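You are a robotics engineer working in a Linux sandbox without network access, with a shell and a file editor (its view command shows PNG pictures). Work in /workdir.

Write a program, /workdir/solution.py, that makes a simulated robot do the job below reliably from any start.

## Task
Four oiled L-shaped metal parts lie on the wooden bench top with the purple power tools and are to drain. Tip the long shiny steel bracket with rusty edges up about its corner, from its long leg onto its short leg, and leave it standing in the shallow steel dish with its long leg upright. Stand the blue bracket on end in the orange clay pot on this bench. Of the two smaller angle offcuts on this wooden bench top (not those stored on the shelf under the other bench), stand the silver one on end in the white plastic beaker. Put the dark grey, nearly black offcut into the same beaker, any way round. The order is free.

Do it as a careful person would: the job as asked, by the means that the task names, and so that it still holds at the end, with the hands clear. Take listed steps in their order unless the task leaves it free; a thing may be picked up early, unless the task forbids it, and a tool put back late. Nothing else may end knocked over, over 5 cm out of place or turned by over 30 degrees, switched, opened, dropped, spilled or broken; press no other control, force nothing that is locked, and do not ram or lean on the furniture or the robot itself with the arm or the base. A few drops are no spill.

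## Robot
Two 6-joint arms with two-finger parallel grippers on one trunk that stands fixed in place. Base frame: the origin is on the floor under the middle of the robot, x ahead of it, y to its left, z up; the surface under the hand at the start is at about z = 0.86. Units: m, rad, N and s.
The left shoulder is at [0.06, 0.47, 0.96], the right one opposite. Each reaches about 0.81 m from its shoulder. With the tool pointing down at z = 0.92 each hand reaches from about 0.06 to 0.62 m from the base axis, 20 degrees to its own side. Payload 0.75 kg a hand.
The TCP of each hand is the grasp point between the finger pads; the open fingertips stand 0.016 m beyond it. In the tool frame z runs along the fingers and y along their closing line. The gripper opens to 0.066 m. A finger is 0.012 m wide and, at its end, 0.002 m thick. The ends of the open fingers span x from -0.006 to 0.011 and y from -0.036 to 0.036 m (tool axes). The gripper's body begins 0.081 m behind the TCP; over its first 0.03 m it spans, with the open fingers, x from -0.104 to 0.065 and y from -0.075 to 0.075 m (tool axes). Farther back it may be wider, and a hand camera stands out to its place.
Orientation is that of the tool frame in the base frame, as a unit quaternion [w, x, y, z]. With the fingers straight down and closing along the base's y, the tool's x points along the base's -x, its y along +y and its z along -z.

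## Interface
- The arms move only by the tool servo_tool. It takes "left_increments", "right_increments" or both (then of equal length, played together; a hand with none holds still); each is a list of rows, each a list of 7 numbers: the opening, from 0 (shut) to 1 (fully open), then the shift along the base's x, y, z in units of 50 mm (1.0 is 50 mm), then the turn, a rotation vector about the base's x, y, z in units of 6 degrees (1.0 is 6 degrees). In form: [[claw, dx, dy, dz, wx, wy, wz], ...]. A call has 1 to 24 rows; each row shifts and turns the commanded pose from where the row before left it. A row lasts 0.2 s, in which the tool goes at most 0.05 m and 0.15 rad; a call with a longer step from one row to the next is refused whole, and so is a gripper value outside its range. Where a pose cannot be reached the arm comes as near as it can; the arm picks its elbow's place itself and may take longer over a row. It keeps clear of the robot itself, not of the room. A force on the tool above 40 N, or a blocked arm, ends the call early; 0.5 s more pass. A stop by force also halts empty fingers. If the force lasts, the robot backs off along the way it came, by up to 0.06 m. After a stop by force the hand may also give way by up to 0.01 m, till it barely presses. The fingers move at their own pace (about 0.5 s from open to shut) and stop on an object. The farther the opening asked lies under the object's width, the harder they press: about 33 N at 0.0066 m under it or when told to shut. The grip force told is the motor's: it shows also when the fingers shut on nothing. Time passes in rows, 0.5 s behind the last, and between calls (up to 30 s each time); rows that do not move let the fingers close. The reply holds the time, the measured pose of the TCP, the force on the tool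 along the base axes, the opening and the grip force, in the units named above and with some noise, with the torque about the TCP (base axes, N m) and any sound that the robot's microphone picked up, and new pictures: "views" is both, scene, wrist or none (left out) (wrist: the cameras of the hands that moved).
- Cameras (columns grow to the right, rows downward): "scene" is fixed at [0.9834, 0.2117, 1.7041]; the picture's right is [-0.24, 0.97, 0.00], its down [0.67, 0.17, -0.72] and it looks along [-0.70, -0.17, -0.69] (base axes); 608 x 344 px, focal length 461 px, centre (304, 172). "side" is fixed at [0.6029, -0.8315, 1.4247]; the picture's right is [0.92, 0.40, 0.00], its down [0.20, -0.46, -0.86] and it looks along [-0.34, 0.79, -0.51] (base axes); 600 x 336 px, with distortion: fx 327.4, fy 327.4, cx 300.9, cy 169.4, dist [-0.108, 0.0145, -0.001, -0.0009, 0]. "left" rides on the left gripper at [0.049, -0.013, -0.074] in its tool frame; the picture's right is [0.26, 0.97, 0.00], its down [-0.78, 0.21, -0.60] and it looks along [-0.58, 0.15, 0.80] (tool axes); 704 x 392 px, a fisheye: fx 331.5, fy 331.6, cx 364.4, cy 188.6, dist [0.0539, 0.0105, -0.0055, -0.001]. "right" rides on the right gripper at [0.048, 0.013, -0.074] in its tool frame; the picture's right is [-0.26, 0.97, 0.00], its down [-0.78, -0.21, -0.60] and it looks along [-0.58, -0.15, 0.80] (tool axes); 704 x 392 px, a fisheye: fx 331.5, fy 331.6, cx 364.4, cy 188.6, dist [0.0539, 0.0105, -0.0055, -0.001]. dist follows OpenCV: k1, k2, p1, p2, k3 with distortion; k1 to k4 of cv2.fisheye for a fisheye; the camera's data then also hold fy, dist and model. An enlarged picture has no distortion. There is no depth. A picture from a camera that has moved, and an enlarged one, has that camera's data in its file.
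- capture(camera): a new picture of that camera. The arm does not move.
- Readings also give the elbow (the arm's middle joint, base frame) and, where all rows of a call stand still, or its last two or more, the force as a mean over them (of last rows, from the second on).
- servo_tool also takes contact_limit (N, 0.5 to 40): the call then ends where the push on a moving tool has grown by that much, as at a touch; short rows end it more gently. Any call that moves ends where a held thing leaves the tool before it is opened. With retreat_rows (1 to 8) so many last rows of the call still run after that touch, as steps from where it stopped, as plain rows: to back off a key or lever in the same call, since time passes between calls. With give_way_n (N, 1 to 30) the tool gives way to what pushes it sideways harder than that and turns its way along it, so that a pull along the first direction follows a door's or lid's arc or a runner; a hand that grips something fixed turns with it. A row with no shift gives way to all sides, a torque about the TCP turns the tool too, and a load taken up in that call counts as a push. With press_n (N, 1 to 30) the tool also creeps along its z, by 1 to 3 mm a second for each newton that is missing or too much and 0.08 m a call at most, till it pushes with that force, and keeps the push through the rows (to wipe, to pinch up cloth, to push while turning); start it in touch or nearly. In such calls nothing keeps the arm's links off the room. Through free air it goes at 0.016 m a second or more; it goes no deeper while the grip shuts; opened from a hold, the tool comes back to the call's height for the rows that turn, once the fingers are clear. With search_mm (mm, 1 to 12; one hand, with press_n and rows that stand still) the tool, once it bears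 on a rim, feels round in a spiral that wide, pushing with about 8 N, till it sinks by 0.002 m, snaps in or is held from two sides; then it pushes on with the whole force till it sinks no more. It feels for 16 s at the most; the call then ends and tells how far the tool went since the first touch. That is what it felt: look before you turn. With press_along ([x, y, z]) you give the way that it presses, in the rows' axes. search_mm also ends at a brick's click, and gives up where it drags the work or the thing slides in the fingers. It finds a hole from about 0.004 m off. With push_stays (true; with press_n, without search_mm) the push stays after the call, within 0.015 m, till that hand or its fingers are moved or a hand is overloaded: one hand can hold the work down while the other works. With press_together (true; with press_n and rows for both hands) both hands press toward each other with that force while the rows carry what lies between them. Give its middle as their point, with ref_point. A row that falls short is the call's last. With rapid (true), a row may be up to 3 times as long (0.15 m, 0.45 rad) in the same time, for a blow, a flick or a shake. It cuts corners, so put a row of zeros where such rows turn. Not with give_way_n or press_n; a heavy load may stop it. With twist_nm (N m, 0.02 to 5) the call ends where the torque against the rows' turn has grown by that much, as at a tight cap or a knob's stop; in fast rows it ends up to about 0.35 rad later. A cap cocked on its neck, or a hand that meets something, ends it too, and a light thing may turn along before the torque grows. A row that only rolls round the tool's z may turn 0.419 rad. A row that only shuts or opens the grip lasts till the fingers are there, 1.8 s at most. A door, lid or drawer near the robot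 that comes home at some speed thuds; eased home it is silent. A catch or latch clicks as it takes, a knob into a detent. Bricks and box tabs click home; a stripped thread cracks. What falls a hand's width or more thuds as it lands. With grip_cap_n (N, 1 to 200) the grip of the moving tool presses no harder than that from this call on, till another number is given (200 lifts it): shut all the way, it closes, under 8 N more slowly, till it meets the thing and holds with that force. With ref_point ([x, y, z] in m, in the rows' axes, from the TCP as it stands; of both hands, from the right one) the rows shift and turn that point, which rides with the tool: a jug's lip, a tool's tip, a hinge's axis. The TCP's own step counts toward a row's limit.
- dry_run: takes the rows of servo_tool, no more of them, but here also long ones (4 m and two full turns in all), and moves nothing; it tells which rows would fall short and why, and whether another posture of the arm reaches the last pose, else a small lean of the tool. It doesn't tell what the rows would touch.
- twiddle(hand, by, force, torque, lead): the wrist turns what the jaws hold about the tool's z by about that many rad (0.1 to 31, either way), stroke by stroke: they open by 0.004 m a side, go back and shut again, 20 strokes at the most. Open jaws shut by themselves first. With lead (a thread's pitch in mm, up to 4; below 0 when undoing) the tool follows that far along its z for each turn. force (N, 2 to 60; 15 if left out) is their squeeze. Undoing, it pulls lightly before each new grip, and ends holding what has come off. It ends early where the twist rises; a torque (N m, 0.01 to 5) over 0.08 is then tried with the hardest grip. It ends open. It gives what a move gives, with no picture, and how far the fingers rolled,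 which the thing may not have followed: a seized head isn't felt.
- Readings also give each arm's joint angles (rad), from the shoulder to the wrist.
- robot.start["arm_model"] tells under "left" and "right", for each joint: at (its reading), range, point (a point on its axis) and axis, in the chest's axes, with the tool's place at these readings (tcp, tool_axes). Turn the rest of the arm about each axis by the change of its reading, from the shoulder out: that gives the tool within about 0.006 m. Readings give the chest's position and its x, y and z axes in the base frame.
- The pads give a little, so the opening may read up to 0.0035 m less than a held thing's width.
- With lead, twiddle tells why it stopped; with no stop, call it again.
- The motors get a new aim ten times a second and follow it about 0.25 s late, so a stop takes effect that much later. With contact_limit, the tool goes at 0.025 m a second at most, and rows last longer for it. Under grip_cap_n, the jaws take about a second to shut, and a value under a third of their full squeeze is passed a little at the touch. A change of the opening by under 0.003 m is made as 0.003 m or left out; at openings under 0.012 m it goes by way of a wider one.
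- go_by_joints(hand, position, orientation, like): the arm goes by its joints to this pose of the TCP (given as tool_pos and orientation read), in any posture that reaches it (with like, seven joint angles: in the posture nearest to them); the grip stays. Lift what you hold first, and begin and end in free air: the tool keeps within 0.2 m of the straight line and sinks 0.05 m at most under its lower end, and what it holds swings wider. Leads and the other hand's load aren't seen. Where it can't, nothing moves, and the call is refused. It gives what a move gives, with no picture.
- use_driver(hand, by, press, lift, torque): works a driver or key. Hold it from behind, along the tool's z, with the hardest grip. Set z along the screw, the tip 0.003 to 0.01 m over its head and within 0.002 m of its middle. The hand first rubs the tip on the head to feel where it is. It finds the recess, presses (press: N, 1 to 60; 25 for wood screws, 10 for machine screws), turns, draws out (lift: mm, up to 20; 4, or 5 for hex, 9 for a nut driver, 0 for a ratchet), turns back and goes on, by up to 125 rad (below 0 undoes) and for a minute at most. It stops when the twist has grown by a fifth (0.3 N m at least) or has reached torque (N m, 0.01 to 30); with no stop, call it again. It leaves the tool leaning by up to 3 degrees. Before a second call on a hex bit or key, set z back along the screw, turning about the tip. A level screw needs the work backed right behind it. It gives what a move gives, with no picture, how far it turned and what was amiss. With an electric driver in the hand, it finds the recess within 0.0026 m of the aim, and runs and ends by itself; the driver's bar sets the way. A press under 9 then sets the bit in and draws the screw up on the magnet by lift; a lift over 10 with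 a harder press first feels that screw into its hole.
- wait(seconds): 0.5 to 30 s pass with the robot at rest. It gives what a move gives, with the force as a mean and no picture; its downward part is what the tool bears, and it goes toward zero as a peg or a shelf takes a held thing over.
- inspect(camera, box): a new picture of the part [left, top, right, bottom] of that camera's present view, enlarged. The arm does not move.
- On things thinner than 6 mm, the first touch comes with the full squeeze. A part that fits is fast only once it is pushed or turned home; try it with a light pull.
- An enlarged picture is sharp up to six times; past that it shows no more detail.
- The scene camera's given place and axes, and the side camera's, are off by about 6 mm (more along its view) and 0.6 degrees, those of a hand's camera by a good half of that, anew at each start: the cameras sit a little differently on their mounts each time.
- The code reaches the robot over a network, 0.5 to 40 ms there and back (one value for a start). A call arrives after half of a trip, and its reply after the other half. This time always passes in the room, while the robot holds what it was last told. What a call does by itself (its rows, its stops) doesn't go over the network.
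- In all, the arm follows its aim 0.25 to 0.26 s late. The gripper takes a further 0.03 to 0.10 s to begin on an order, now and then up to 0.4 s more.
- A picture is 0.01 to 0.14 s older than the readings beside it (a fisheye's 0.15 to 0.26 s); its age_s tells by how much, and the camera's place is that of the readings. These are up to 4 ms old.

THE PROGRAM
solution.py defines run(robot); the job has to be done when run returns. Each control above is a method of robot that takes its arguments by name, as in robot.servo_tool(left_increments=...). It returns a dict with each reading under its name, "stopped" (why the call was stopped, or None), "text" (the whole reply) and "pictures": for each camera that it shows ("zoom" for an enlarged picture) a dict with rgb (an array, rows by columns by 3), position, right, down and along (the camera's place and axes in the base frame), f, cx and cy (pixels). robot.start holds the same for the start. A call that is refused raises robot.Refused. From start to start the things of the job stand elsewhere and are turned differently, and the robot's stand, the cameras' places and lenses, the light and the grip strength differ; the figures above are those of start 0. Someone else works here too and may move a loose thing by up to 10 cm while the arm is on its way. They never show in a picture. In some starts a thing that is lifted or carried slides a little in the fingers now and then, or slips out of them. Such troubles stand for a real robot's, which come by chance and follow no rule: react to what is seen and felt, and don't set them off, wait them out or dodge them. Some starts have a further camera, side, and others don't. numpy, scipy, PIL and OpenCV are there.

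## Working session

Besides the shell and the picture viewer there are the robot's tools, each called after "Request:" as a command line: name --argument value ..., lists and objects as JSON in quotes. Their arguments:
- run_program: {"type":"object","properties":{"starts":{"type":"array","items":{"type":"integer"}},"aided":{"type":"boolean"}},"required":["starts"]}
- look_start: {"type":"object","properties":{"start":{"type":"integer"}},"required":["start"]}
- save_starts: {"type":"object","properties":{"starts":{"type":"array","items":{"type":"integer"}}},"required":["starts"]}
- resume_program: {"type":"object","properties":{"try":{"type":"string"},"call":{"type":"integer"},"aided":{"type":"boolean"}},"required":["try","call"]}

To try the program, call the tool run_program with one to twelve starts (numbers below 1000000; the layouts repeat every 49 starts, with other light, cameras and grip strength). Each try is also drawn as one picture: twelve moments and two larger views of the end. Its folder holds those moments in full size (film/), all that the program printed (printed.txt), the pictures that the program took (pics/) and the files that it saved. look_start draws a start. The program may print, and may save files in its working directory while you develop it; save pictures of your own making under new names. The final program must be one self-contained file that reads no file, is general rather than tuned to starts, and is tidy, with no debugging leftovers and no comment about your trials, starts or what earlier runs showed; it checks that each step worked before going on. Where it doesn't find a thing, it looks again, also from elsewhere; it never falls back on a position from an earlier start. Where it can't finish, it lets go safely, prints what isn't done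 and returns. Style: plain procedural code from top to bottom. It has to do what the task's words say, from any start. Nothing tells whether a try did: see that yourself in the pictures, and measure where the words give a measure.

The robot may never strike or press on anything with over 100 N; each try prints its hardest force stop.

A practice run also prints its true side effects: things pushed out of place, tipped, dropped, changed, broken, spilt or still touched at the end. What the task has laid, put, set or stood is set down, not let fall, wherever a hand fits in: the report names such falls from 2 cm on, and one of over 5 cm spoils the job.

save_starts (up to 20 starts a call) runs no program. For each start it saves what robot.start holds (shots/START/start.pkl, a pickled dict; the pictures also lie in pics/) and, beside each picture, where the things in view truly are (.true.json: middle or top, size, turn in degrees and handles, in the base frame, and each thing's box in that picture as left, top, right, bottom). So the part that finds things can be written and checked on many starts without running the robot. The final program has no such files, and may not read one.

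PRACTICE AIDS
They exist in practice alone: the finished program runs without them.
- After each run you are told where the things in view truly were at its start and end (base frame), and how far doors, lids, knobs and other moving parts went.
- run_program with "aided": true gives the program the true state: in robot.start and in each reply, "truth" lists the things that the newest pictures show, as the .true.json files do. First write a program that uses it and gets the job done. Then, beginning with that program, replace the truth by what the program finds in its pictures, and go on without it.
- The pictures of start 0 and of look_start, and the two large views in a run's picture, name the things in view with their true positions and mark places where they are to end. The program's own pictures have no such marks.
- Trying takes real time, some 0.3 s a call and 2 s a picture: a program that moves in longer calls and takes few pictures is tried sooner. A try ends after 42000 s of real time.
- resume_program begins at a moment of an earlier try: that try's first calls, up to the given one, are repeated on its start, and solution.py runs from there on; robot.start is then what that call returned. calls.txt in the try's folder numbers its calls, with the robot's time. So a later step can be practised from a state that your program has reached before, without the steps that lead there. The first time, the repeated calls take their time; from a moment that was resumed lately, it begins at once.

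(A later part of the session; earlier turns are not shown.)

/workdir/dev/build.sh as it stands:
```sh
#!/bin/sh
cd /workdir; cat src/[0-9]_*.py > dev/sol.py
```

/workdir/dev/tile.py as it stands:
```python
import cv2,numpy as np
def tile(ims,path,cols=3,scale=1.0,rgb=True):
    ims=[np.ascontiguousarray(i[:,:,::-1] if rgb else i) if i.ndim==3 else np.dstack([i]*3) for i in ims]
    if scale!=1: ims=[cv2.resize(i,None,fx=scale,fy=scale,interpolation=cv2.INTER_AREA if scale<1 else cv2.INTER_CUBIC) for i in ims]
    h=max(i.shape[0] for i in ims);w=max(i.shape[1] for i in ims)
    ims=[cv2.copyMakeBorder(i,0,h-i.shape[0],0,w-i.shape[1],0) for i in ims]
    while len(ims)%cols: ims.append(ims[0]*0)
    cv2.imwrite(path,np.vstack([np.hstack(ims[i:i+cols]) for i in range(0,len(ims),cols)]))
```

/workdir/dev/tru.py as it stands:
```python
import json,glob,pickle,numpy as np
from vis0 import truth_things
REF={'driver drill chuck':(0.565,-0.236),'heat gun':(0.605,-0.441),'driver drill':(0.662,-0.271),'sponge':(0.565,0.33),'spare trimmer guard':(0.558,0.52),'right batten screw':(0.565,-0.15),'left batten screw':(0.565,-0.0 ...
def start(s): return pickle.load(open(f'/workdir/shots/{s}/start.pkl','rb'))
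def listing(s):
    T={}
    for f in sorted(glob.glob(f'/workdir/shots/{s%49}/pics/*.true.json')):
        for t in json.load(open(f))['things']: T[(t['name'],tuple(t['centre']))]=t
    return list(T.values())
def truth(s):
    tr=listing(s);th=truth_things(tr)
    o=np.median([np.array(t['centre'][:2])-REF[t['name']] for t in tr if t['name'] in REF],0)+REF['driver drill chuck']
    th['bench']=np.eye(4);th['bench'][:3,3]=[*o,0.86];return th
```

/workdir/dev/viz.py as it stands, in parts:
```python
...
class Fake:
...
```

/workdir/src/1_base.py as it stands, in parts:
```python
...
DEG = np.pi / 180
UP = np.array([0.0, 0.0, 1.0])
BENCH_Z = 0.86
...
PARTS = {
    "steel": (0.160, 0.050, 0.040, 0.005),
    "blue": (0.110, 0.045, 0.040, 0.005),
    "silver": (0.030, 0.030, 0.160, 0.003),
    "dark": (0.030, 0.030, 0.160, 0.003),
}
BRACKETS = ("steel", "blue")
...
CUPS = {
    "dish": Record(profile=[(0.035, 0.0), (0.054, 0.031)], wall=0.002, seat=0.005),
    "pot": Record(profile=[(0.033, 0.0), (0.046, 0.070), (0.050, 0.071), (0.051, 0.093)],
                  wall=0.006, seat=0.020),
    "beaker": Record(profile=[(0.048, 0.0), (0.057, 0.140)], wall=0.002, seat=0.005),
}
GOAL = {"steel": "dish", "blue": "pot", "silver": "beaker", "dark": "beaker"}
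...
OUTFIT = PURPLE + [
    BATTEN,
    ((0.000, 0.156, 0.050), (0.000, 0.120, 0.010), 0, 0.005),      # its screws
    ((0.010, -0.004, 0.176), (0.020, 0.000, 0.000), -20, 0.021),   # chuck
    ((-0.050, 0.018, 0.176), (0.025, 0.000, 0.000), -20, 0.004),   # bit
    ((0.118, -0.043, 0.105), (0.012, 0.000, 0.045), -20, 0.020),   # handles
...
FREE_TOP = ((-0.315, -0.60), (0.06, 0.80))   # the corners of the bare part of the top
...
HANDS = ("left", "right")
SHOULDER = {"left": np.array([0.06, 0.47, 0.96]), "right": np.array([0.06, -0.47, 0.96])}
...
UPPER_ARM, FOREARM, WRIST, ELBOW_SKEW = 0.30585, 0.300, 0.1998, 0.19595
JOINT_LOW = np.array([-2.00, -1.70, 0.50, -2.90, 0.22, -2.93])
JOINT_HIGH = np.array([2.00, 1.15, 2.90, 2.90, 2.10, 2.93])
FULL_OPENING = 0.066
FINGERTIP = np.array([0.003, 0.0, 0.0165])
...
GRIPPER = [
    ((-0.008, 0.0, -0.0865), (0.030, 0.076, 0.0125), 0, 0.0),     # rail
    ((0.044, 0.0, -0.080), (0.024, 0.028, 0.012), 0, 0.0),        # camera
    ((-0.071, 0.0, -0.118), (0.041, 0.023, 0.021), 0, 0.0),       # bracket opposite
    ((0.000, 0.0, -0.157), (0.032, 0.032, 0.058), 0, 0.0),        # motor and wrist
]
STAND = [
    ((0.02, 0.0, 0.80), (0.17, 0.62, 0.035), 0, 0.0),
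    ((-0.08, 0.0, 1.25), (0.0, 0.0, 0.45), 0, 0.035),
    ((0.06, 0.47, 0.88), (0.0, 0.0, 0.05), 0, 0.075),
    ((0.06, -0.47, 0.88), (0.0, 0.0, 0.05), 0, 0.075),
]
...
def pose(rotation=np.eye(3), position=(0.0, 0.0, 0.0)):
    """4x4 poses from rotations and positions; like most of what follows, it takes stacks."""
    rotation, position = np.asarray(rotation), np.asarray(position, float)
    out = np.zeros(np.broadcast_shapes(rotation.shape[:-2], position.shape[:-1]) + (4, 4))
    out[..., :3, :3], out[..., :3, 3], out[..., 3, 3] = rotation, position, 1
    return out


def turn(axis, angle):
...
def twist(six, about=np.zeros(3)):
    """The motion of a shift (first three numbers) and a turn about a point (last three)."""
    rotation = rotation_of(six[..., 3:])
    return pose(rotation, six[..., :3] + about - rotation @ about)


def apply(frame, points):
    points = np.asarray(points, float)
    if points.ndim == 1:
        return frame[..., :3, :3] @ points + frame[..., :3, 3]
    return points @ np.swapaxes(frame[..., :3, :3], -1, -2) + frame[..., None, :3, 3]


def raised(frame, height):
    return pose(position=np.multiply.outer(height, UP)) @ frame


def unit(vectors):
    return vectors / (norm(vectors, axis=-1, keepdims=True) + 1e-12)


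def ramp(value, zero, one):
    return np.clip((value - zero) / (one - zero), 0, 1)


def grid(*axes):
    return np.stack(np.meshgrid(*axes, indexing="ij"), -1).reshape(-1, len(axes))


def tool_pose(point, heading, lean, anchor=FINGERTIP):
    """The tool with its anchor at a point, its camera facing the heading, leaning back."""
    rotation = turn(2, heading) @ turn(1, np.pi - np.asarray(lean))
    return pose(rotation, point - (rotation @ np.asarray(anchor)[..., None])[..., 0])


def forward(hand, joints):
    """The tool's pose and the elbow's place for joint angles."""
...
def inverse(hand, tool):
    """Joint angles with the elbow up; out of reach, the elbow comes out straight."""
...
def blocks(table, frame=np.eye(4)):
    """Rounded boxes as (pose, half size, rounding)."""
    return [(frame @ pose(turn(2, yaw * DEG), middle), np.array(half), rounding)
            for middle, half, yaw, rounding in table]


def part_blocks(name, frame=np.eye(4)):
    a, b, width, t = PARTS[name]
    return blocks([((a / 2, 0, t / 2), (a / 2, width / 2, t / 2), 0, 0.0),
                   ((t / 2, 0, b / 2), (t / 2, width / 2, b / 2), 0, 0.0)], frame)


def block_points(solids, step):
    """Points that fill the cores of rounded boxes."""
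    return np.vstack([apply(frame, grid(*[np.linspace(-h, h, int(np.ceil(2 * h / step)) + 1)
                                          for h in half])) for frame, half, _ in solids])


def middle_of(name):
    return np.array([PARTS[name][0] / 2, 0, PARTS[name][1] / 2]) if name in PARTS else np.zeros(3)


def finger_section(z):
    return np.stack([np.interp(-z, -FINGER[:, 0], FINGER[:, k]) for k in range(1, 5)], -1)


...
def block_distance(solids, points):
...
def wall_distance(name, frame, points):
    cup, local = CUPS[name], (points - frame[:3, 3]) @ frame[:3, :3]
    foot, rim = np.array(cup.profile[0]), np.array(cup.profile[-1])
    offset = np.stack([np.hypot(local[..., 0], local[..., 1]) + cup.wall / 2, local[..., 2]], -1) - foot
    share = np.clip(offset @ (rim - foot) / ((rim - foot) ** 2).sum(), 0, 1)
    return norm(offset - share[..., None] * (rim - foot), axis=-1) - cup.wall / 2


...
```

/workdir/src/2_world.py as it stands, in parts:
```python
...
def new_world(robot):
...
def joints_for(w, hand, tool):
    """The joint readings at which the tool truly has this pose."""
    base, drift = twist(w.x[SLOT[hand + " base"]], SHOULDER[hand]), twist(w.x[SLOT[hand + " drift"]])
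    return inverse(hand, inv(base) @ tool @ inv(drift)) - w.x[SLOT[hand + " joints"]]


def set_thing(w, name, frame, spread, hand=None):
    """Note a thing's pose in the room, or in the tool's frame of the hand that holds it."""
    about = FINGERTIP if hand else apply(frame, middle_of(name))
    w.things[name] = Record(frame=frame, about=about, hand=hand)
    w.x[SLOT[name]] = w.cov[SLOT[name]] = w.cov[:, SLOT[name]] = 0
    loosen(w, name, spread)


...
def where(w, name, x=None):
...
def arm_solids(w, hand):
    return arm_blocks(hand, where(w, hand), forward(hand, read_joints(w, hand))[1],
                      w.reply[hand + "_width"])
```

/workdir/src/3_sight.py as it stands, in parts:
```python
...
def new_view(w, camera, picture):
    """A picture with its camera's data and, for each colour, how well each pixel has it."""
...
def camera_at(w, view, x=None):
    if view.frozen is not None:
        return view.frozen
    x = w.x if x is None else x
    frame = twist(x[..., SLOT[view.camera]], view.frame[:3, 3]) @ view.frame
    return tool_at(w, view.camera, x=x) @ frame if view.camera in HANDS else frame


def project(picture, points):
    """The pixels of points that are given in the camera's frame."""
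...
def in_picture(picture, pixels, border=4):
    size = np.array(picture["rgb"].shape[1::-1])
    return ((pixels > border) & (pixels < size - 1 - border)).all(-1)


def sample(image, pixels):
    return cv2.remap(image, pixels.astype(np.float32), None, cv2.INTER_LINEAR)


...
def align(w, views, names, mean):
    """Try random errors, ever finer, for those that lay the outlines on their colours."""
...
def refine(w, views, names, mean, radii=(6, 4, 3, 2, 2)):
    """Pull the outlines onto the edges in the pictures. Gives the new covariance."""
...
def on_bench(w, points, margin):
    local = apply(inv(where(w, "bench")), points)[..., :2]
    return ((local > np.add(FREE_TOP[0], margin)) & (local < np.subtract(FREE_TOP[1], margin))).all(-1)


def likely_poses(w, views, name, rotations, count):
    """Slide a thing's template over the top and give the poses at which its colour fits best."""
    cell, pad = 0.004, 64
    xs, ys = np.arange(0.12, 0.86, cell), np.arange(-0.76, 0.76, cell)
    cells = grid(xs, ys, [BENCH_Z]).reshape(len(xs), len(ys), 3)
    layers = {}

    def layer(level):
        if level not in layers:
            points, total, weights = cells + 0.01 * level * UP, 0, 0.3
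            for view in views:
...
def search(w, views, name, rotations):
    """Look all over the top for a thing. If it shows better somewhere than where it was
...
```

View /workdir/dev/m1.png

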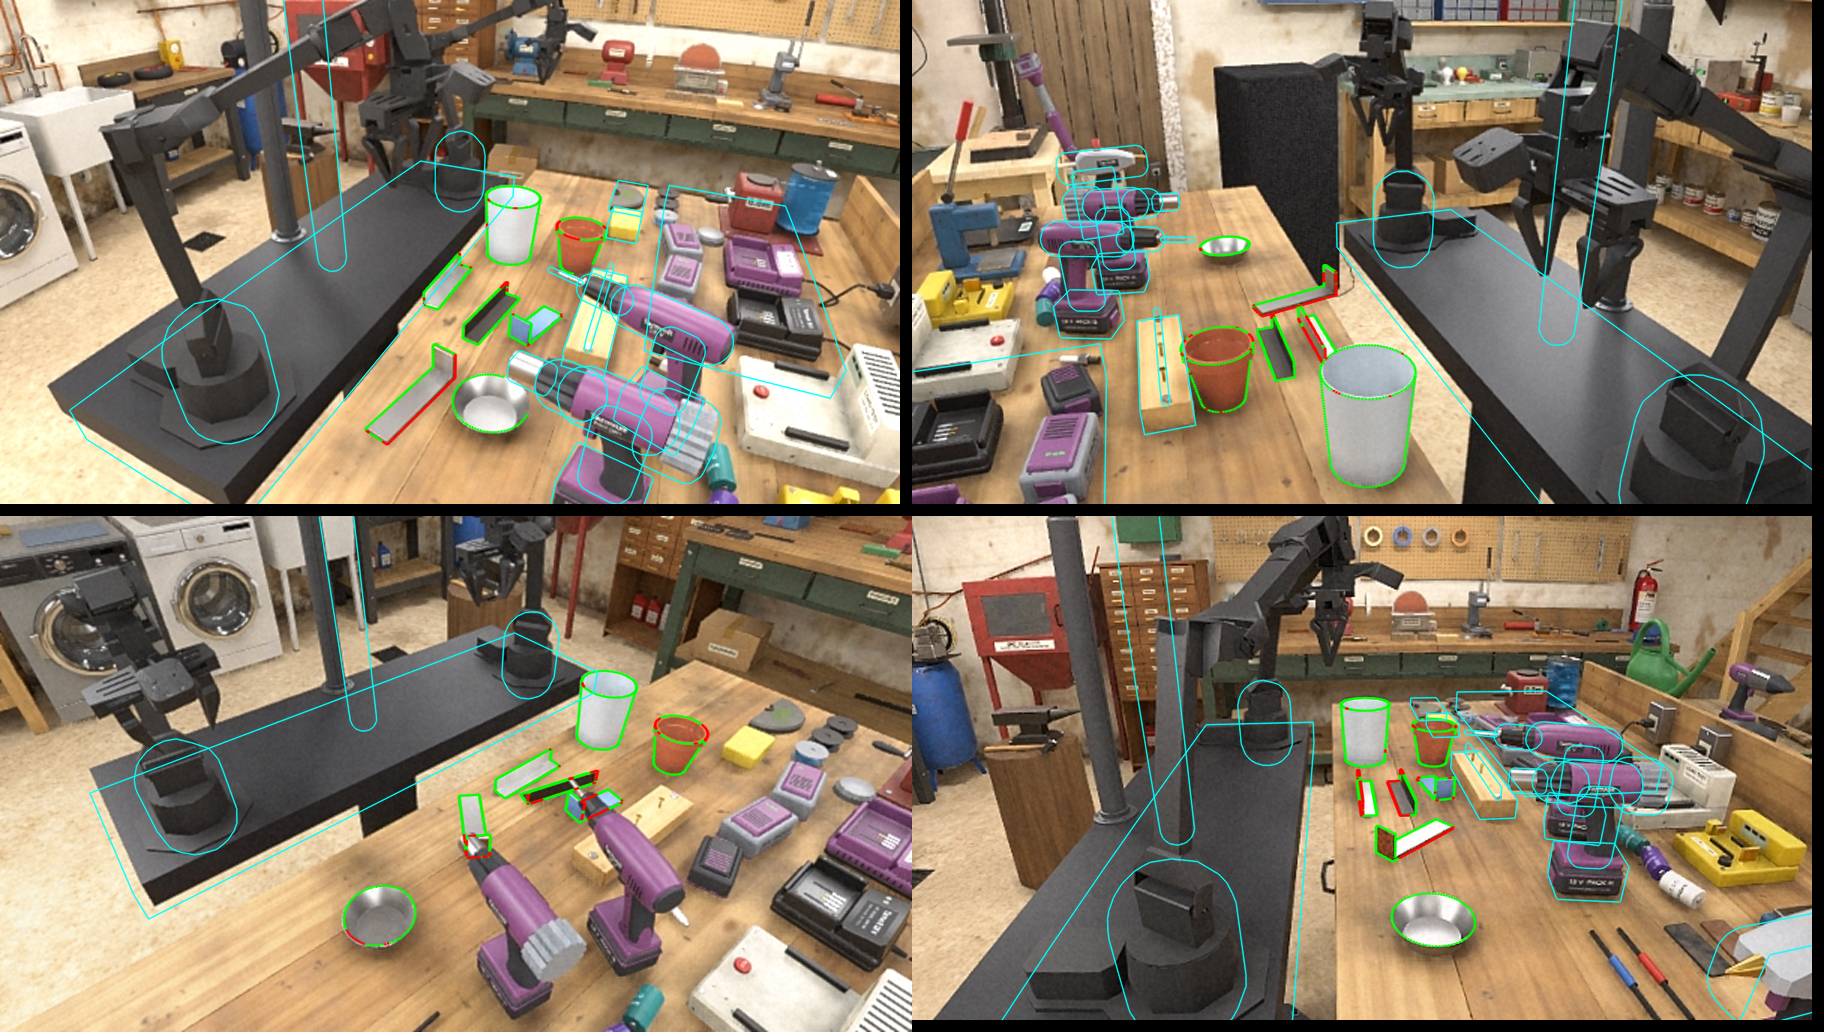

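```bash
cd /workdir; python3 - <<'E'
import re
p='src/1_base.py';s=open(p).read()
s=s.replace('''    ((0.02, 0.0, 0.80), (0.17, 0.62, 0.035), 0, 0.0),
    ((-0.08, 0.0, 1.25), (0.0, 0.0, 0.45), 0, 0.035),
    ((0.06, 0.47, 0.88), (0.0, 0.0, 0.05), 0, 0.075),
    ((0.06, -0.47, 0.88), (0.0, 0.0, 0.05), 0, 0.075),''','''    ((-0.02, 0.0, 0.80), (0.18, 0.58, 0.035), 0, 0.0),
    ((-0.17, 0.0, 1.25), (0.0, 0.0, 0.45), 0, 0.035),
    ((0.06, 0.47, 0.88), (0.0, 0.0, 0.03), 0, 0.075),
    ((0.06, -0.47, 0.88), (0.0, 0.0, 0.03), 0, 0.075),''')
open(p,'w').write(s)
E
cat > src/4_plan.py <<'E'
# ---------------------------------------------------------------- clearance and reach

def tool_spheres():
    """The gripper as spheres (x, y, z, radius), and points on one finger."""
    spheres = []
    for frame, half, _ in blocks(GRIPPER):
        radius = half.min()
        points = block_points([(frame, half - radius, 0)], 1.3 * radius)
        spheres.append(np.column_stack([points, np.full(len(points), 1.2 * radius + 0.002)]))
    finger = []
    for z in (0.0165, 0.011, 0.005, -0.002, -0.010, -0.019, -0.030, -0.042, -0.056, -0.070):
        x0, x1, y0, y1 = finger_section(z)
        finger.append(grid([x0, x1] if z > 0 else [x0, (x0 + x1) / 2, x1], [y0, y1], [z]))
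    return np.vstack(spheres), np.vstack(finger)


BODY, FINGER_POINTS = tool_spheres()
PART_POINTS = {name: block_points(part_blocks(name), 0.011) for name in PARTS}
PART_POINTS = {name: points[np.unique(np.round(points / 0.006), axis=0, return_index=True)[1]]
               for name, points in PART_POINTS.items()}


def obstacles(w, hand, without=()):
    """The boxes and the cups that a hand has to keep clear of."""
    solids = blocks(OUTFIT, where(w, "bench")) + blocks(STAND)
    for other in HANDS:
        if hand and other != hand:
            solids += [(frame, half, rounding + 0.02) for frame, half, rounding in arm_solids(w, other)]
    names = [name for name in w.things if name not in without and not w.things[name].hand]
    solids += [solid for name in names if name in PARTS for solid in part_blocks(name, where(w, name))]
    return Record(solids=solids, cups=[(name, where(w, name)) for name in names if name in CUPS])


def distance(room, points, radii=0.0):
    """For each set of points, how near it comes to an obstacle (up to 4 cm)."""
    low, high = points.min(-2) - np.max(radii) - 0.04, points.max(-2) + np.max(radii) + 0.04
    best = np.full(len(points), 0.04)
    for solid in room.solids:
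        reach = np.abs(solid[0][:3, :3]) @ solid[1] + solid[2]
        near = ((low < solid[0][:3, 3] + reach) & (high > solid[0][:3, 3] - reach)).all(-1)
        if near.any():
            best[near] = np.minimum(best[near], (block_distance([solid], points[near]) - radii).min(-1))
    for name, frame in room.cups:
        near = ((low < frame[:3, 3] + (0.06, 0.06, 0.14)) & (high > frame[:3, 3] - 0.06)).all(-1)
        if near.any():
            best[near] = np.minimum(best[near], (wall_distance(name, frame, points[near]) - radii).min(-1))
    return best


def hand_clearance(room, hand, tools, opening):
    finger = FINGER_POINTS + (0, opening / 2, 0)
    body = apply(tools, BODY[:, :3])
    wrist, elbow = apply(tools, (0, 0, -WRIST)), forward(hand, inverse(hand, tools))[1]
    forearm = wrist[:, None] + (elbow - wrist)[:, None] * np.linspace(0, 0.7, 6)[:, None]
    return np.min([distance(room, apply(tools, np.vstack([finger, finger * (1, -1, 1)]))),
                   distance(room, body, BODY[:, 3]), distance(room, forearm, 0.042),
                   (body[..., 2] - BODY[:, 3]).min(-1) - BENCH_Z + 0.003], 0)


def tightness(clearance):
    """The cost of a narrow gap."""
    return np.where(clearance < 0.002, np.inf, 8 * ramp(clearance, 0.016, 0) ** 3)


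def strain(joints):
    """The cost of being near a joint's limit, a stretched arm or a straight wrist."""
    margin = np.minimum(joints - JOINT_LOW, JOINT_HIGH - joints)
    return np.where(margin.min(-1) < 0, np.inf, 1.5 * (ramp(margin, 0.25, 0) ** 2).sum(-1))


def sequence_costs(w, room, hand, sequences, opening):
    """The cost of each row of tool poses that the arm is to pass through in turn."""
    joints = joints_for(w, hand, sequences)
    costs = strain(joints).max(-1)
    costs[np.abs(np.diff(joints, axis=1)).max((1, 2), initial=0) > 1.2] = np.inf
    clearance = np.full(len(costs), 0.04)
    for k in range(sequences.shape[1]):
        live = np.isfinite(costs) & (clearance >= 0.002)
        if live.any():
            clearance[live] = np.minimum(clearance[live], hand_clearance(room, hand, sequences[live, k], opening))
    return costs + tightness(clearance)


def in_hand_view(hand, points):
    """Whether the hand's camera sees points that are given in the tool's frame."""
    ray = points - (0.049, 0, -0.074)
    angle = np.arctan2(-ray[..., 0], ray[..., 2])
    return (angle > 9 * DEG) & (angle < 65 * DEG)


# ---------------------------------------------------------------- grips and placings

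def foot_frame(name, grip):
    """A frame in the middle of the end that a part will stand on, with z toward the grip."""
    _, b, width, _ = PARTS[name]
    if name in BRACKETS:
        return pose(turn(1, np.pi / 2), (0, 0, b / 2))
    end = np.sign(grip[1, 3])
    return pose(turn(0, -end * np.pi / 2), (0.013, -end * width / 2, 0.013))


def hover_height(cup):
    return CUPS[cup].profile[-1][1] - CUPS[cup].seat + (0.016 if cup == "dish" else 0.025)


def withdrawn(tools, name):
    """Where the opened hand goes from a part that it has stood up."""
    return raised(tools @ pose(position=(0, 0, -0.03)), 0.025)


def best_placing(w, hand, name, grips, extra, opening):
    """The best way to stand a part in its cup with one of these grips, or None."""
    cup, foot = GOAL[name], foot_frame(name, grips[0])
    offsets = 0.021 * turn(2, np.arange(8) * np.pi / 4)[..., 0] if cup == "beaker" else np.zeros((1, 3))
    feet = pose(turn(2, np.arange(0, 360, 10) * DEG)[:, None], offsets + CUPS[cup].seat * UP).reshape(-1, 4, 4)
    parts, lift = where(w, cup) @ feet @ inv(foot), hover_height(cup)
    room = obstacles(w, None, [name] + [cup] * (name in BRACKETS))
    fit = np.min([distance(room, apply(raised(parts, h), PART_POINTS[name])) for h in (0, lift / 2, lift)], 0)
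    costs = tightness(fit + (0.004 if cup == "beaker" else 0))
    good = np.isfinite(costs)
    if not good.any():
        return None
    tools = (parts[good, None] @ grips).reshape(-1, 4, 4)
    unseen = ~in_hand_view(hand, apply(inv(grips), foot[:3, 3]))
    costs = (costs[good, None] + extra + 1.5 * unseen).ravel()
    sequences = np.stack([raised(tools, lift), raised(tools, lift / 2), tools, withdrawn(tools, name)], 1)
    costs += sequence_costs(w, obstacles(w, None, [name]), hand, sequences, opening)
    costs += 0.08 * np.abs(joints_for(w, hand, tools) - w.arms[hand].aim).sum(-1)
    best = costs.argmin()
    if not np.isfinite(costs[best]):
        return None
    return Record(cost=costs[best], cup=cup, lift=lift, grip=grips[best % len(grips)],
                  foot=feet[good][best // len(grips)], foot_frame=foot)


def swivels(grip, pivot):
    """The grips into which an edge grip can swivel with the bracket upright, and their costs."""
    angles = np.arange(-150, 151, 10) * DEG
    grips = grip @ twist(np.outer(angles, [0, 0, 0, 0, 1, 0]), pivot)
    keep = -grips[:, 0, 2] > np.cos(68 * DEG)
    return grips[keep], 0.4 * np.abs(angles[keep])


def pinches(name, frame, for_standing):
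    """Grips on the faces of a leg that stands upright, as (grip, cost, thickness)."""
    a, b, width, t = PARTS[name]
    found = []
    for leg, (normal, length) in enumerate(((2, a), (0, b))):
        if abs(frame[2, normal]) > 0.25:
            continue
        corners = apply(frame, block_points(part_blocks(name)[leg:leg + 1], 1))
        for sign in (-1, 1):
            inward = sign * unit(np.cross(UP, frame[:3, normal]))
            span, top = corners @ inward, corners[:, 2].max()
            long_way = span.max() - span.min() > 0.1
            if for_standing and not long_way:
                continue
            for lean in np.arange(15, 51, 5) * DEG if for_standing else np.arange(-40, 51, 15) * DEG:
                depth = min(top - corners[:, 2].min() - 0.009, 0.026) - 0.0055 * abs(np.sin(lean))
                if for_standing:
                    options = [(span.min() + e + 0.012 * np.sin(lean), cost + 1.5 * ramp(lean, 40 * DEG, 10 * DEG))
                               for e, cost in ((0.015, 0.0), (0.009, 0.7))]
                else:
                    options = [(span.mean() + share * np.ptp(span) + 0.01 * np.sin(lean), abs(share) + lean ** 2)
                               for share in ((-0.3, 0, 0.3) if long_way else (0,))]
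                for along, cost in options:
                    point = corners.mean(0) + (along - span.mean()) * inward
                    point[2] = top - depth
                    found.append((inv(frame) @ tool_pose(point, np.arctan2(inward[1], inward[0]), lean), cost))
    return np.array([grip for grip, _ in found]).reshape(-1, 4, 4), np.array([cost for _, cost in found])


def above(tools):
    """The pose from which a hand comes straight down onto a grip."""
    return raised(tools, np.maximum(BENCH_Z + 0.066 - apply(tools, FINGERTIP)[..., 2], 0.035))


def room_with(w, name, frame):
    room = obstacles(w, None, [name])
    room.solids += part_blocks(name, frame)
    return room


def pinch_costs(w, hand, name, frame, grips):
    """For each pinch on a part that lies so, its cost and the opening to come down with."""
    tools = frame @ grips
    sequences = np.stack([tools, raised(tools, 0.02), above(tools)], 1)
    openings = np.array([0.030, 0.020])
    costs = np.array([sequence_costs(w, room_with(w, name, frame), hand, sequences, o) for o in openings])
    return costs.min(0), openings[costs.argmin(0)]


def edge_pivot(lean):
    """The point between the fingertips about which a flat leg swivels when it is gripped so."""
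    return FINGERTIP + np.multiply.outer(np.tanh(lean / (8 * DEG)), (0.004, 0, 0)) - (0, 0, 0.002)


def tipping_parts(name, frame, slide, shares):
    """The poses of a bracket as it is tipped up about its corner, which may slide a little."""
    shares = np.asarray(shares)
    angle = shares * (np.pi / 2 - np.arcsin(frame[2, 0]))
    return frame @ pose(turn(1, -angle), np.outer(slide * (1 - np.cos(angle)), (1, 0, 0)))


def tipping_tools(name, frame, reach, facing, first, last, slide, shares):
    """The poses of the hand that tips it, leaning from first to last, for stacks of these leans."""
    points = apply(tipping_parts(name, frame, slide, shares), (reach, 0, 0.002))
    heading = np.arctan2(-facing * frame[1, 0], -facing * frame[0, 0])
    leans = first[..., None] + (last - first)[..., None] * np.asarray(shares)
    return tool_pose(points, heading, leans, edge_pivot(first)[..., None, :])


def best_tipping(w, hand, name, frame):
    """The best way to grip a lying bracket's long leg by its edges and tip it up, or None."""
    if name not in BRACKETS or frame[2, 2] < 0.97:
        return None
    first, last = grid(np.arange(-50, 51, 10) * DEG, np.arange(-60, 61, 15) * DEG).T
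    length, shares, best = PARTS[name][0], np.linspace(0, 1, 5), None
    for reach, slide in ((length - 0.028, 0.0), (length - 0.018, 0.0), (length - 0.02, 0.04), (length - 0.02, 0.08)):
        parts = tipping_parts(name, frame, slide, shares)
        parts = np.concatenate([parts[1:], raised(parts[-1:], 0.02)])
        room = obstacles(w, None, [name])
        base = tightness(distance(room, apply(parts, PART_POINTS[name])).min() + 0.004)
        base += 0.3 * (reach > length - 0.025) + slide * (60 if name == "steel" else 8)
        if not np.isfinite(base) or (best and base >= best.cost) or not on_bench(w, apply(parts[-2], (0, 0, 0.03)), 0):
            continue
        for facing in (1, -1):
            tools = tipping_tools(name, frame, reach, facing, first, last, slide, shares)
            starts = tools[::9, 0]
            openings = np.array([0.062, 0.053])
            sequences = np.stack([starts, raised(starts, 0.02), above(starts)], 1)
            picks = np.array([sequence_costs(w, room_with(w, name, frame), hand, sequences, o) for o in openings])
            costs = base + np.repeat(picks.min(0), 9) + 0.6 * np.abs(last - first + facing * np.pi / 2) + 0.7 * (facing < 0)
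            live = np.isfinite(costs)
            sequences = np.concatenate([tools, raised(tools[:, -1:], 0.02)], 1)[live]
            costs[live] += sequence_costs(w, room, hand, sequences, PARTS[name][2])
            k = costs.argmin()
            if np.isfinite(costs[k]) and (not best or costs[k] < best.cost):
                best = Record(cost=costs[k], hand=hand, name=name, kind="tip", grip=inv(frame) @ tools[k, 0],
                              opening=openings[picks.argmin(0)[k // 9]], reach=reach, facing=facing,
                              first=first[k], last=last[k], slide=slide, pivot=edge_pivot(first[k]))
    return best


def best_pick(w, hand, name, frame, known):
    """The best way for a hand to take a part that lies so and stand it in its cup, or None.
    The costs of placing are remembered in known."""
    def placing_cost(grips, extra, opening):
        key = (hand, name, *np.round(grips[0, :3].ravel(), 2))
        if key not in known:
            placing = best_placing(w, hand, name, grips, extra, opening)
            known[key] = placing.cost if placing else np.inf
        return known[key]

    cup_distance = norm(where(w, GOAL[name])[:2, 3] - SHOULDER[hand][:2])
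    if cup_distance > 0.78:
        return None
    if name in BRACKETS and frame[2, 2] > 0.97:
        hanging = tool_pose((PARTS[name][0] - 0.02) * UP, 0.0, 0.0)
        grips, _ = swivels(pose(turn(1, np.pi / 2)) @ hanging, FINGERTIP)
        cost = placing_cost(grips, 0.0, FULL_OPENING)
        best = best_tipping(w, hand, name, frame) if np.isfinite(cost) else None
        if best:
            best.cost += cost
        return best
    grips, extra = pinches(name, frame, True)
    if name in BRACKETS:
        keep = grips[:, 0, 3] > PARTS[name][0] / 2
        grips, extra = grips[keep], extra[keep]
    if not len(grips):
        return None
    costs, openings = pinch_costs(w, hand, name, frame, grips)
    costs, best = costs + extra, None
    for k in np.argsort(costs):
        if not np.isfinite(costs[k]) or (best and costs[k] + 0.8 > best.cost):
            break
        cost = costs[k] + placing_cost(grips[k:k + 1], 0.0, 0.016)
        if np.isfinite(cost) and (not best or cost < best.cost):
            best = Record(cost=cost, hand=hand, name=name, kind="stand", grip=grips[k], opening=openings[k])
    return best


def cheapest(plans):
    return min((plan for plan in plans if plan), key=lambda plan: plan.cost, default=None)


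def free_spots(w, name, frame):
    """Poses like this one all over the bare top, with room around them, the nearest first."""
    (x0, y0), (x1, y1) = FREE_TOP
    x, y, yaw = grid(np.arange(x0 + 0.03, x1, 0.03), np.arange(y0 + 0.2, y1 - 0.1, 0.035), np.arange(-180, 180, 20) * DEG).T
    middle = apply(frame, middle_of(name)) * (1, 1, 0)
    places = apply(where(w, "bench"), np.column_stack([x, y, 0 * x])) * (1, 1, 0)
    spots = pose(turn(2, yaw), places) @ pose(position=-middle) @ frame
    effort = 3 * norm(places - middle, axis=1) + 0.3 * np.abs(yaw)
    good = on_bench(w, apply(spots, block_points(part_blocks(name), 1)), 0.012).all(1) & (effort < 2)
    good[good] = distance(obstacles(w, None, [name]), apply(spots[good], PART_POINTS[name][::2])) > 0.022
    order = np.argsort(effort[good])
    return spots[good][order], effort[good][order]


def best_shift(w, name, known):
    """The best way to lay a part where a hand can take it better, or None."""
    frame = where(w, name)
    grips, extra = pinches(name, frame, False)
    if not len(grips):
        return None
    spots, effort = free_spots(w, name, frame)
    ways = []
    for hand in HANDS:
        costs, openings = pinch_costs(w, hand, name, frame, grips)
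        ways += [(costs[k] + extra[k], hand, grips[k], openings[k]) for k in np.argsort(costs + extra)[:5]
                 if np.isfinite(costs[k])]
    if not ways or not len(spots):
        return None
    lay = np.array([cost + strain(joints_for(w, hand, np.stack([spots @ grip, above(spots @ grip)]))).max(0)
                    for cost, hand, grip, _ in ways])
    order = np.argsort(effort + lay.min(0) + 1.5 * w.random.random(len(spots)))
    best = None
    for count, k in enumerate(order[:160]):
        if not np.isfinite(lay[:, k].min()) or (best and count > 25 and (best.cost < 5 or count > 80)):
            break
        then = cheapest(best_pick(w, hand, name, spots[k], known) for hand in HANDS)
        if not then or (best and then.cost + effort[k] >= best.cost):
            continue
        for cost, hand, grip, opening in ways:
            cost += then.cost + effort[k] + pinch_costs(w, hand, name, spots[k], grip[None])[0][0]
            if np.isfinite(cost) and (not best or cost < best.cost):
                best = Record(cost=cost, hand=hand, name=name, kind="shift", grip=grip, opening=opening, spot=spots[k])
    return best


def next_plan(w, names):
    """What to do next: stand a part that is easy to take, or else lay one better."""
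    known = {}
    best = cheapest(best_pick(w, hand, name, where(w, name), known) for name in names for hand in HANDS)
    if best and best.cost < 5:
        return best
    shift = cheapest(best_shift(w, name, known) for name in names)
    return shift if shift and (not best or shift.cost + 1.5 < best.cost) else best


E
dev/build.sh
cat > dev/q6.py <<'E'
from viz import *
import tru,time,pickle,warnings
warnings.simplefilter('ignore')
B={}
for s in range(49):
    st=tru.start(s);w=S.new_world(Fake(st));t=time.time()
    vs=[S.new_view(w,c,st['pictures'][c]) for c in ('scene','side')];th=tru.truth(s);o=[]
    for sub in (vs[:1],vs):
        w.things={};S.search(w,sub,'bench',[np.eye(3)]);b=S.where(w,'bench')[:2,3];o.append(np.round((b-th['bench'][:2,3])*1e3))
    B[s]=th['bench'][:2,3] if np.isfinite(th['bench'][0,3]) else np.round((b-[0.565,-0.236])/0.05)*0.05+[0.565,-0.236]
    print(s,*o,np.round((b-B[s])*1e3),round(time.time()-t,1),end=' | ' if s%3<2 else '\n')
pickle.dump(B,open('bench.pkl','wb'))
E
cd dev; python3 q6.py
```

```text
Traceback (most recent call last):
  File "/workdir/dev/q6.py", line 9, in <module>
    w.things={};S.search(w,sub,'bench',[np.eye(3)]);b=S.where(w,'bench')[:2,3];o.append(np.round((b-th['bench'][:2,3])*1e3))
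                ~~~~~~~~^^^^^^^^^^^^^^^^^^^^^^^^^^^
  File "/workdir/dev/sol.py", line 714, in search
    for frame in likely_poses(w, views, name, rotations, 1):
                 ~~~~~~~~~~~~^^^^^^^^^^^^^^^^^^^^^^^^^^^^^^
  File "/workdir/dev/sol.py", line 692, in likely_poses
    score = np.float32((mean_at(inside @ spin.T) - 0.7 * mean_at(ring @ spin.T)) * allowed)
                                                         ~~~~~~~^^^^^^^^^^^^^^^
  File "/workdir/dev/sol.py", line 684, in mean_at
    return sum(layer(k)[i:i + len(xs), j:j + len(ys)] for i, j, k in steps) / len(steps)
           ~~~^^^^^^^^^^^^^^^^^^^^^^^^^^^^^^^^^^^^^^^^^^^^^^^^^^^^^^^^^^^^^
ValueError: operands could not be broadcast together with shapes (185,380) (185,0) 
```

```bash
cd /workdir; sed -i 's/cell, pad = 0.004, 64/cell, pad = 0.004, 80/' src/3_sight.py; dev/build.sh; cd dev; python3 q6.py
```

```text
0 [-1. 20.] [-13.  12.] [-13.  12.] 0.6 | 1 [-5. -9.] [ 23. -25.] [ 23. -25.] 0.5 | 2 [ -1. -20.] [ -9. -20.] [ -9. -20.] 0.4
3 [-17. -12.] [ 3. 12.] [ 3. 12.] 0.4 | 4 [nan nan] [nan nan] [ 3. -8.] 0.4 | 5 [nan nan] [nan nan] [ 23. -14.] 0.4
6 [-7. 10.] [-3.  6.] [-3.  6.] 0.4 | 7 [nan nan] [nan nan] [-5. 22.] 0.4 | 8 [nan nan] [nan nan] [ -5. -24.] 0.6
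9 [nan nan] [nan nan] [-15. -24.] 0.4 | 10 [-29.   6.] [-9. 14.] [-9. 14.] 0.4 | 11 [-13. -20.] [-1.  0.] [-1.  0.] 0.4
12 [-23.  -2.] [ 25. -10.] [ 25. -10.] 0.4 | 13 [77. 18.] [77.  2.] [77.  2.] 0.5 | 14 [ -3. -12.] [-7.  0.] [-7.  0.] 0.4
15 [nan nan] [nan nan] [  3. -12.] 0.4 | 16 [nan nan] [nan nan] [-9.  4.] 0.5 | 17 [-29.   4.] [-29.   0.] [-29.   0.] 0.4
18 [nan nan] [nan nan] [-1. 12.] 0.4 | 19 [nan nan] [nan nan] [  5. -10.] 0.5 | 20 [ 1. -6.] [-3. -6.] [-3. -6.] 0.4
21 [nan nan] [nan nan] [-5.  8.] 0.4 | 22 [nan nan] [nan nan] [-5.  8.] 0.4 | 23 [nan nan] [nan nan] [-9.  4.] 0.4
24 [-23.   6.] [ 5. -2.] [ 5. -2.] 0.4 | 25 [nan nan] [nan nan] [3. 0.] 0.4 | 26 [nan nan] [nan nan] [-5.  8.] 0.4
27 [-19.  10.] [  1. -22.] [  1. -22.] 0.4 | 28 [nan nan] [nan nan] [-13.   0.] 0.5 | 29 [  5. -10.] [-19.   6.] [-19.   6.] 0.4
30 [nan nan] [nan nan] [-5. -8.] 0.4 | 31 [-23.   2.] [ -3. -14.] [ -3. -14.] 0.4 | 32 [nan nan] [nan nan] [ -1. -12.] 0.4
33 [nan nan] [nan nan] [-7.  2.] 0.4 | 34 [-19.  10.] [-27.  14.] [-27.  14.] 0.5 | 35 [-57.  16.] [-25. -12.] [-25. -12.] 0.4
36 [ 5. 22.] [ 5. 22.] [ 5. 22.] 0.4 | 37 [14. 14.] [ 46. -10.] [ 46. -10.] 0.4 | 38 [ 7. 12.] [-13.  -8.] [-13.  -8.] 0.4
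39 [nan nan] [nan nan] [-13.  12.] 0.4 | 40 [ 9. -2.] [9. 2.] [9. 2.] 0.4 | 41 [nan nan] [nan nan] [5. 6.] 0.6
42 [nan nan] [nan nan] [11.  8.] 0.4 | 43 [nan nan] [nan nan] [ 7. 22.] 0.5 | 44 [  5. -14.] [-7.  6.] [-7.  6.] 0.5
45 [nan nan] [nan nan] [-25.  -8.] 0.4 | 46 [-19.  -7.] [ 13. -19.] [ 13. -19.] 0.4 | 47 [nan nan] [nan nan] [-5. 12.] 0.4
48 [-21.   4.] [-37.   8.] [-37.   8.] 0.4 | 
```

```bash
cd /workdir/dev; cat > q7.py <<'E'
from viz import *
import tru,time,pickle,warnings
warnings.simplefilter('ignore')
acc={};cols=[]
def planes():
    out={}
    for nm,o,yaw in (('drill',(0,0),-20),('heat',(0.04,-0.206),-10)):
        F=S.pose(S.turn(2,yaw*S.DEG),(*o,0));g=np.stack(np.meshgrid(np.arange(-120,220,.5),np.arange(-60,60,.5)),-1)/1e3
        out[nm+'top']=S.apply(F,np.dstack([g[...,0],g[...,1],0*g[...,0]+0.176]))
        g=np.stack(np.meshgrid(np.arange(-120,220,.5),np.arange(230,-10,-.5)),-1)/1e3
        out[nm+'side']=S.apply(F,np.dstack([g[...,0],0*g[...,0],g[...,1]]))
    g=np.stack(np.meshgrid(np.arange(-20,320,.5),np.arange(-60,60,.5)),-1)/1e3
    out['bat']=np.dstack([g[...,1],g[...,0],0*g[...,0]+0.04]);out['bat2']=np.dstack([g[...,1],g[...,0],0*g[...,0]+0.044])
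    return out
PL=planes();n=0
for s in range(49):
    th=tru.truth(s)
    if not np.isfinite(th['bench'][0,3]): continue
    st=tru.start(s)
    for cam in ('scene','side'):
        w=S.new_world(Fake(st))
        for k,T in th.items(): S.set_thing(w,k,T,[0]*6)
        v=S.new_view(w,cam,st['pictures'][cam]);names=[k for k in w.things if k!='bench'];m=w.x.copy()
        S.align(w,[v],names,m);S.refine(w,[v],names,m);C=S.inv(S.camera_at(w,v))@th['bench'];e=S.inv(C)[:3,3]
        for k,P in PL.items():
            uv=S.project(v.picture,S.apply(C,P));ok=S.in_picture(v.picture,uv)*1.0
            d=S.unit(e-P.mean((0,1)));wt=abs(d[1])**6 if 'side' in k else abs(d[2])**8
            a=acc.setdefault(k,[0,0]);a[0]=a[0]+S.sample(v.image,uv)*ok[...,None]*wt;a[1]=a[1]+ok*wt+1e-9
        px=S.project(v.picture,S.apply(C,np.array([[[0.02,0.12,0.04],[-0.02,0.19,0.04],[-0.06,0.3,0],[0.055,0.12,0],[-0.28,0.7,0]]])));l=np.log(S.sample(v.image,px)[0]+8);cols.append(np.c_[l[:,0]-l[:,1],l[:,1]-l[:,2],l.mean(1)])
print(np.round(np.median(cols,0),2));print(np.round(np.percentile(cols,[20,80],axis=0),2))
ims=[]
for k in ('drilltop','heattop','bat','bat2','drillside','heatside'):
    im=(acc[k][0]/acc[k][1][...,None]).clip(0,255).astype(np.uint8);im[:,::40]//=2;im[::40] //=2
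    for g in range(0,680,80): cv2.putText(im,str(g//2-(20 if 'bat' in k else 120)),(g,10),0,.35,(0,255,0))
    ims.append(im)
cv2.imwrite('m1.png',np.vstack([np.hstack(ims[i:i+2]) for i in (0,2,4)])[...,::-1])
E
python3 q7.py
```

```text
[[0.06 0.3  5.4 ]
 [0.09 0.32 5.38]
 [0.28 0.32 4.57]
 [0.22 0.35 4.95]
 [0.18 0.32 5.19]]
[[[0.03 0.26 5.34]
  [0.06 0.29 5.29]
  [0.21 0.29 4.29]
  [0.18 0.26 4.85]
  [0.   0.   2.08]]

 [[0.11 0.32 5.44]
  [0.15 0.35 5.42]
  [0.53 0.37 4.83]
  [0.24 0.36 5.11]
  [0.21 0.36 5.28]]]
```

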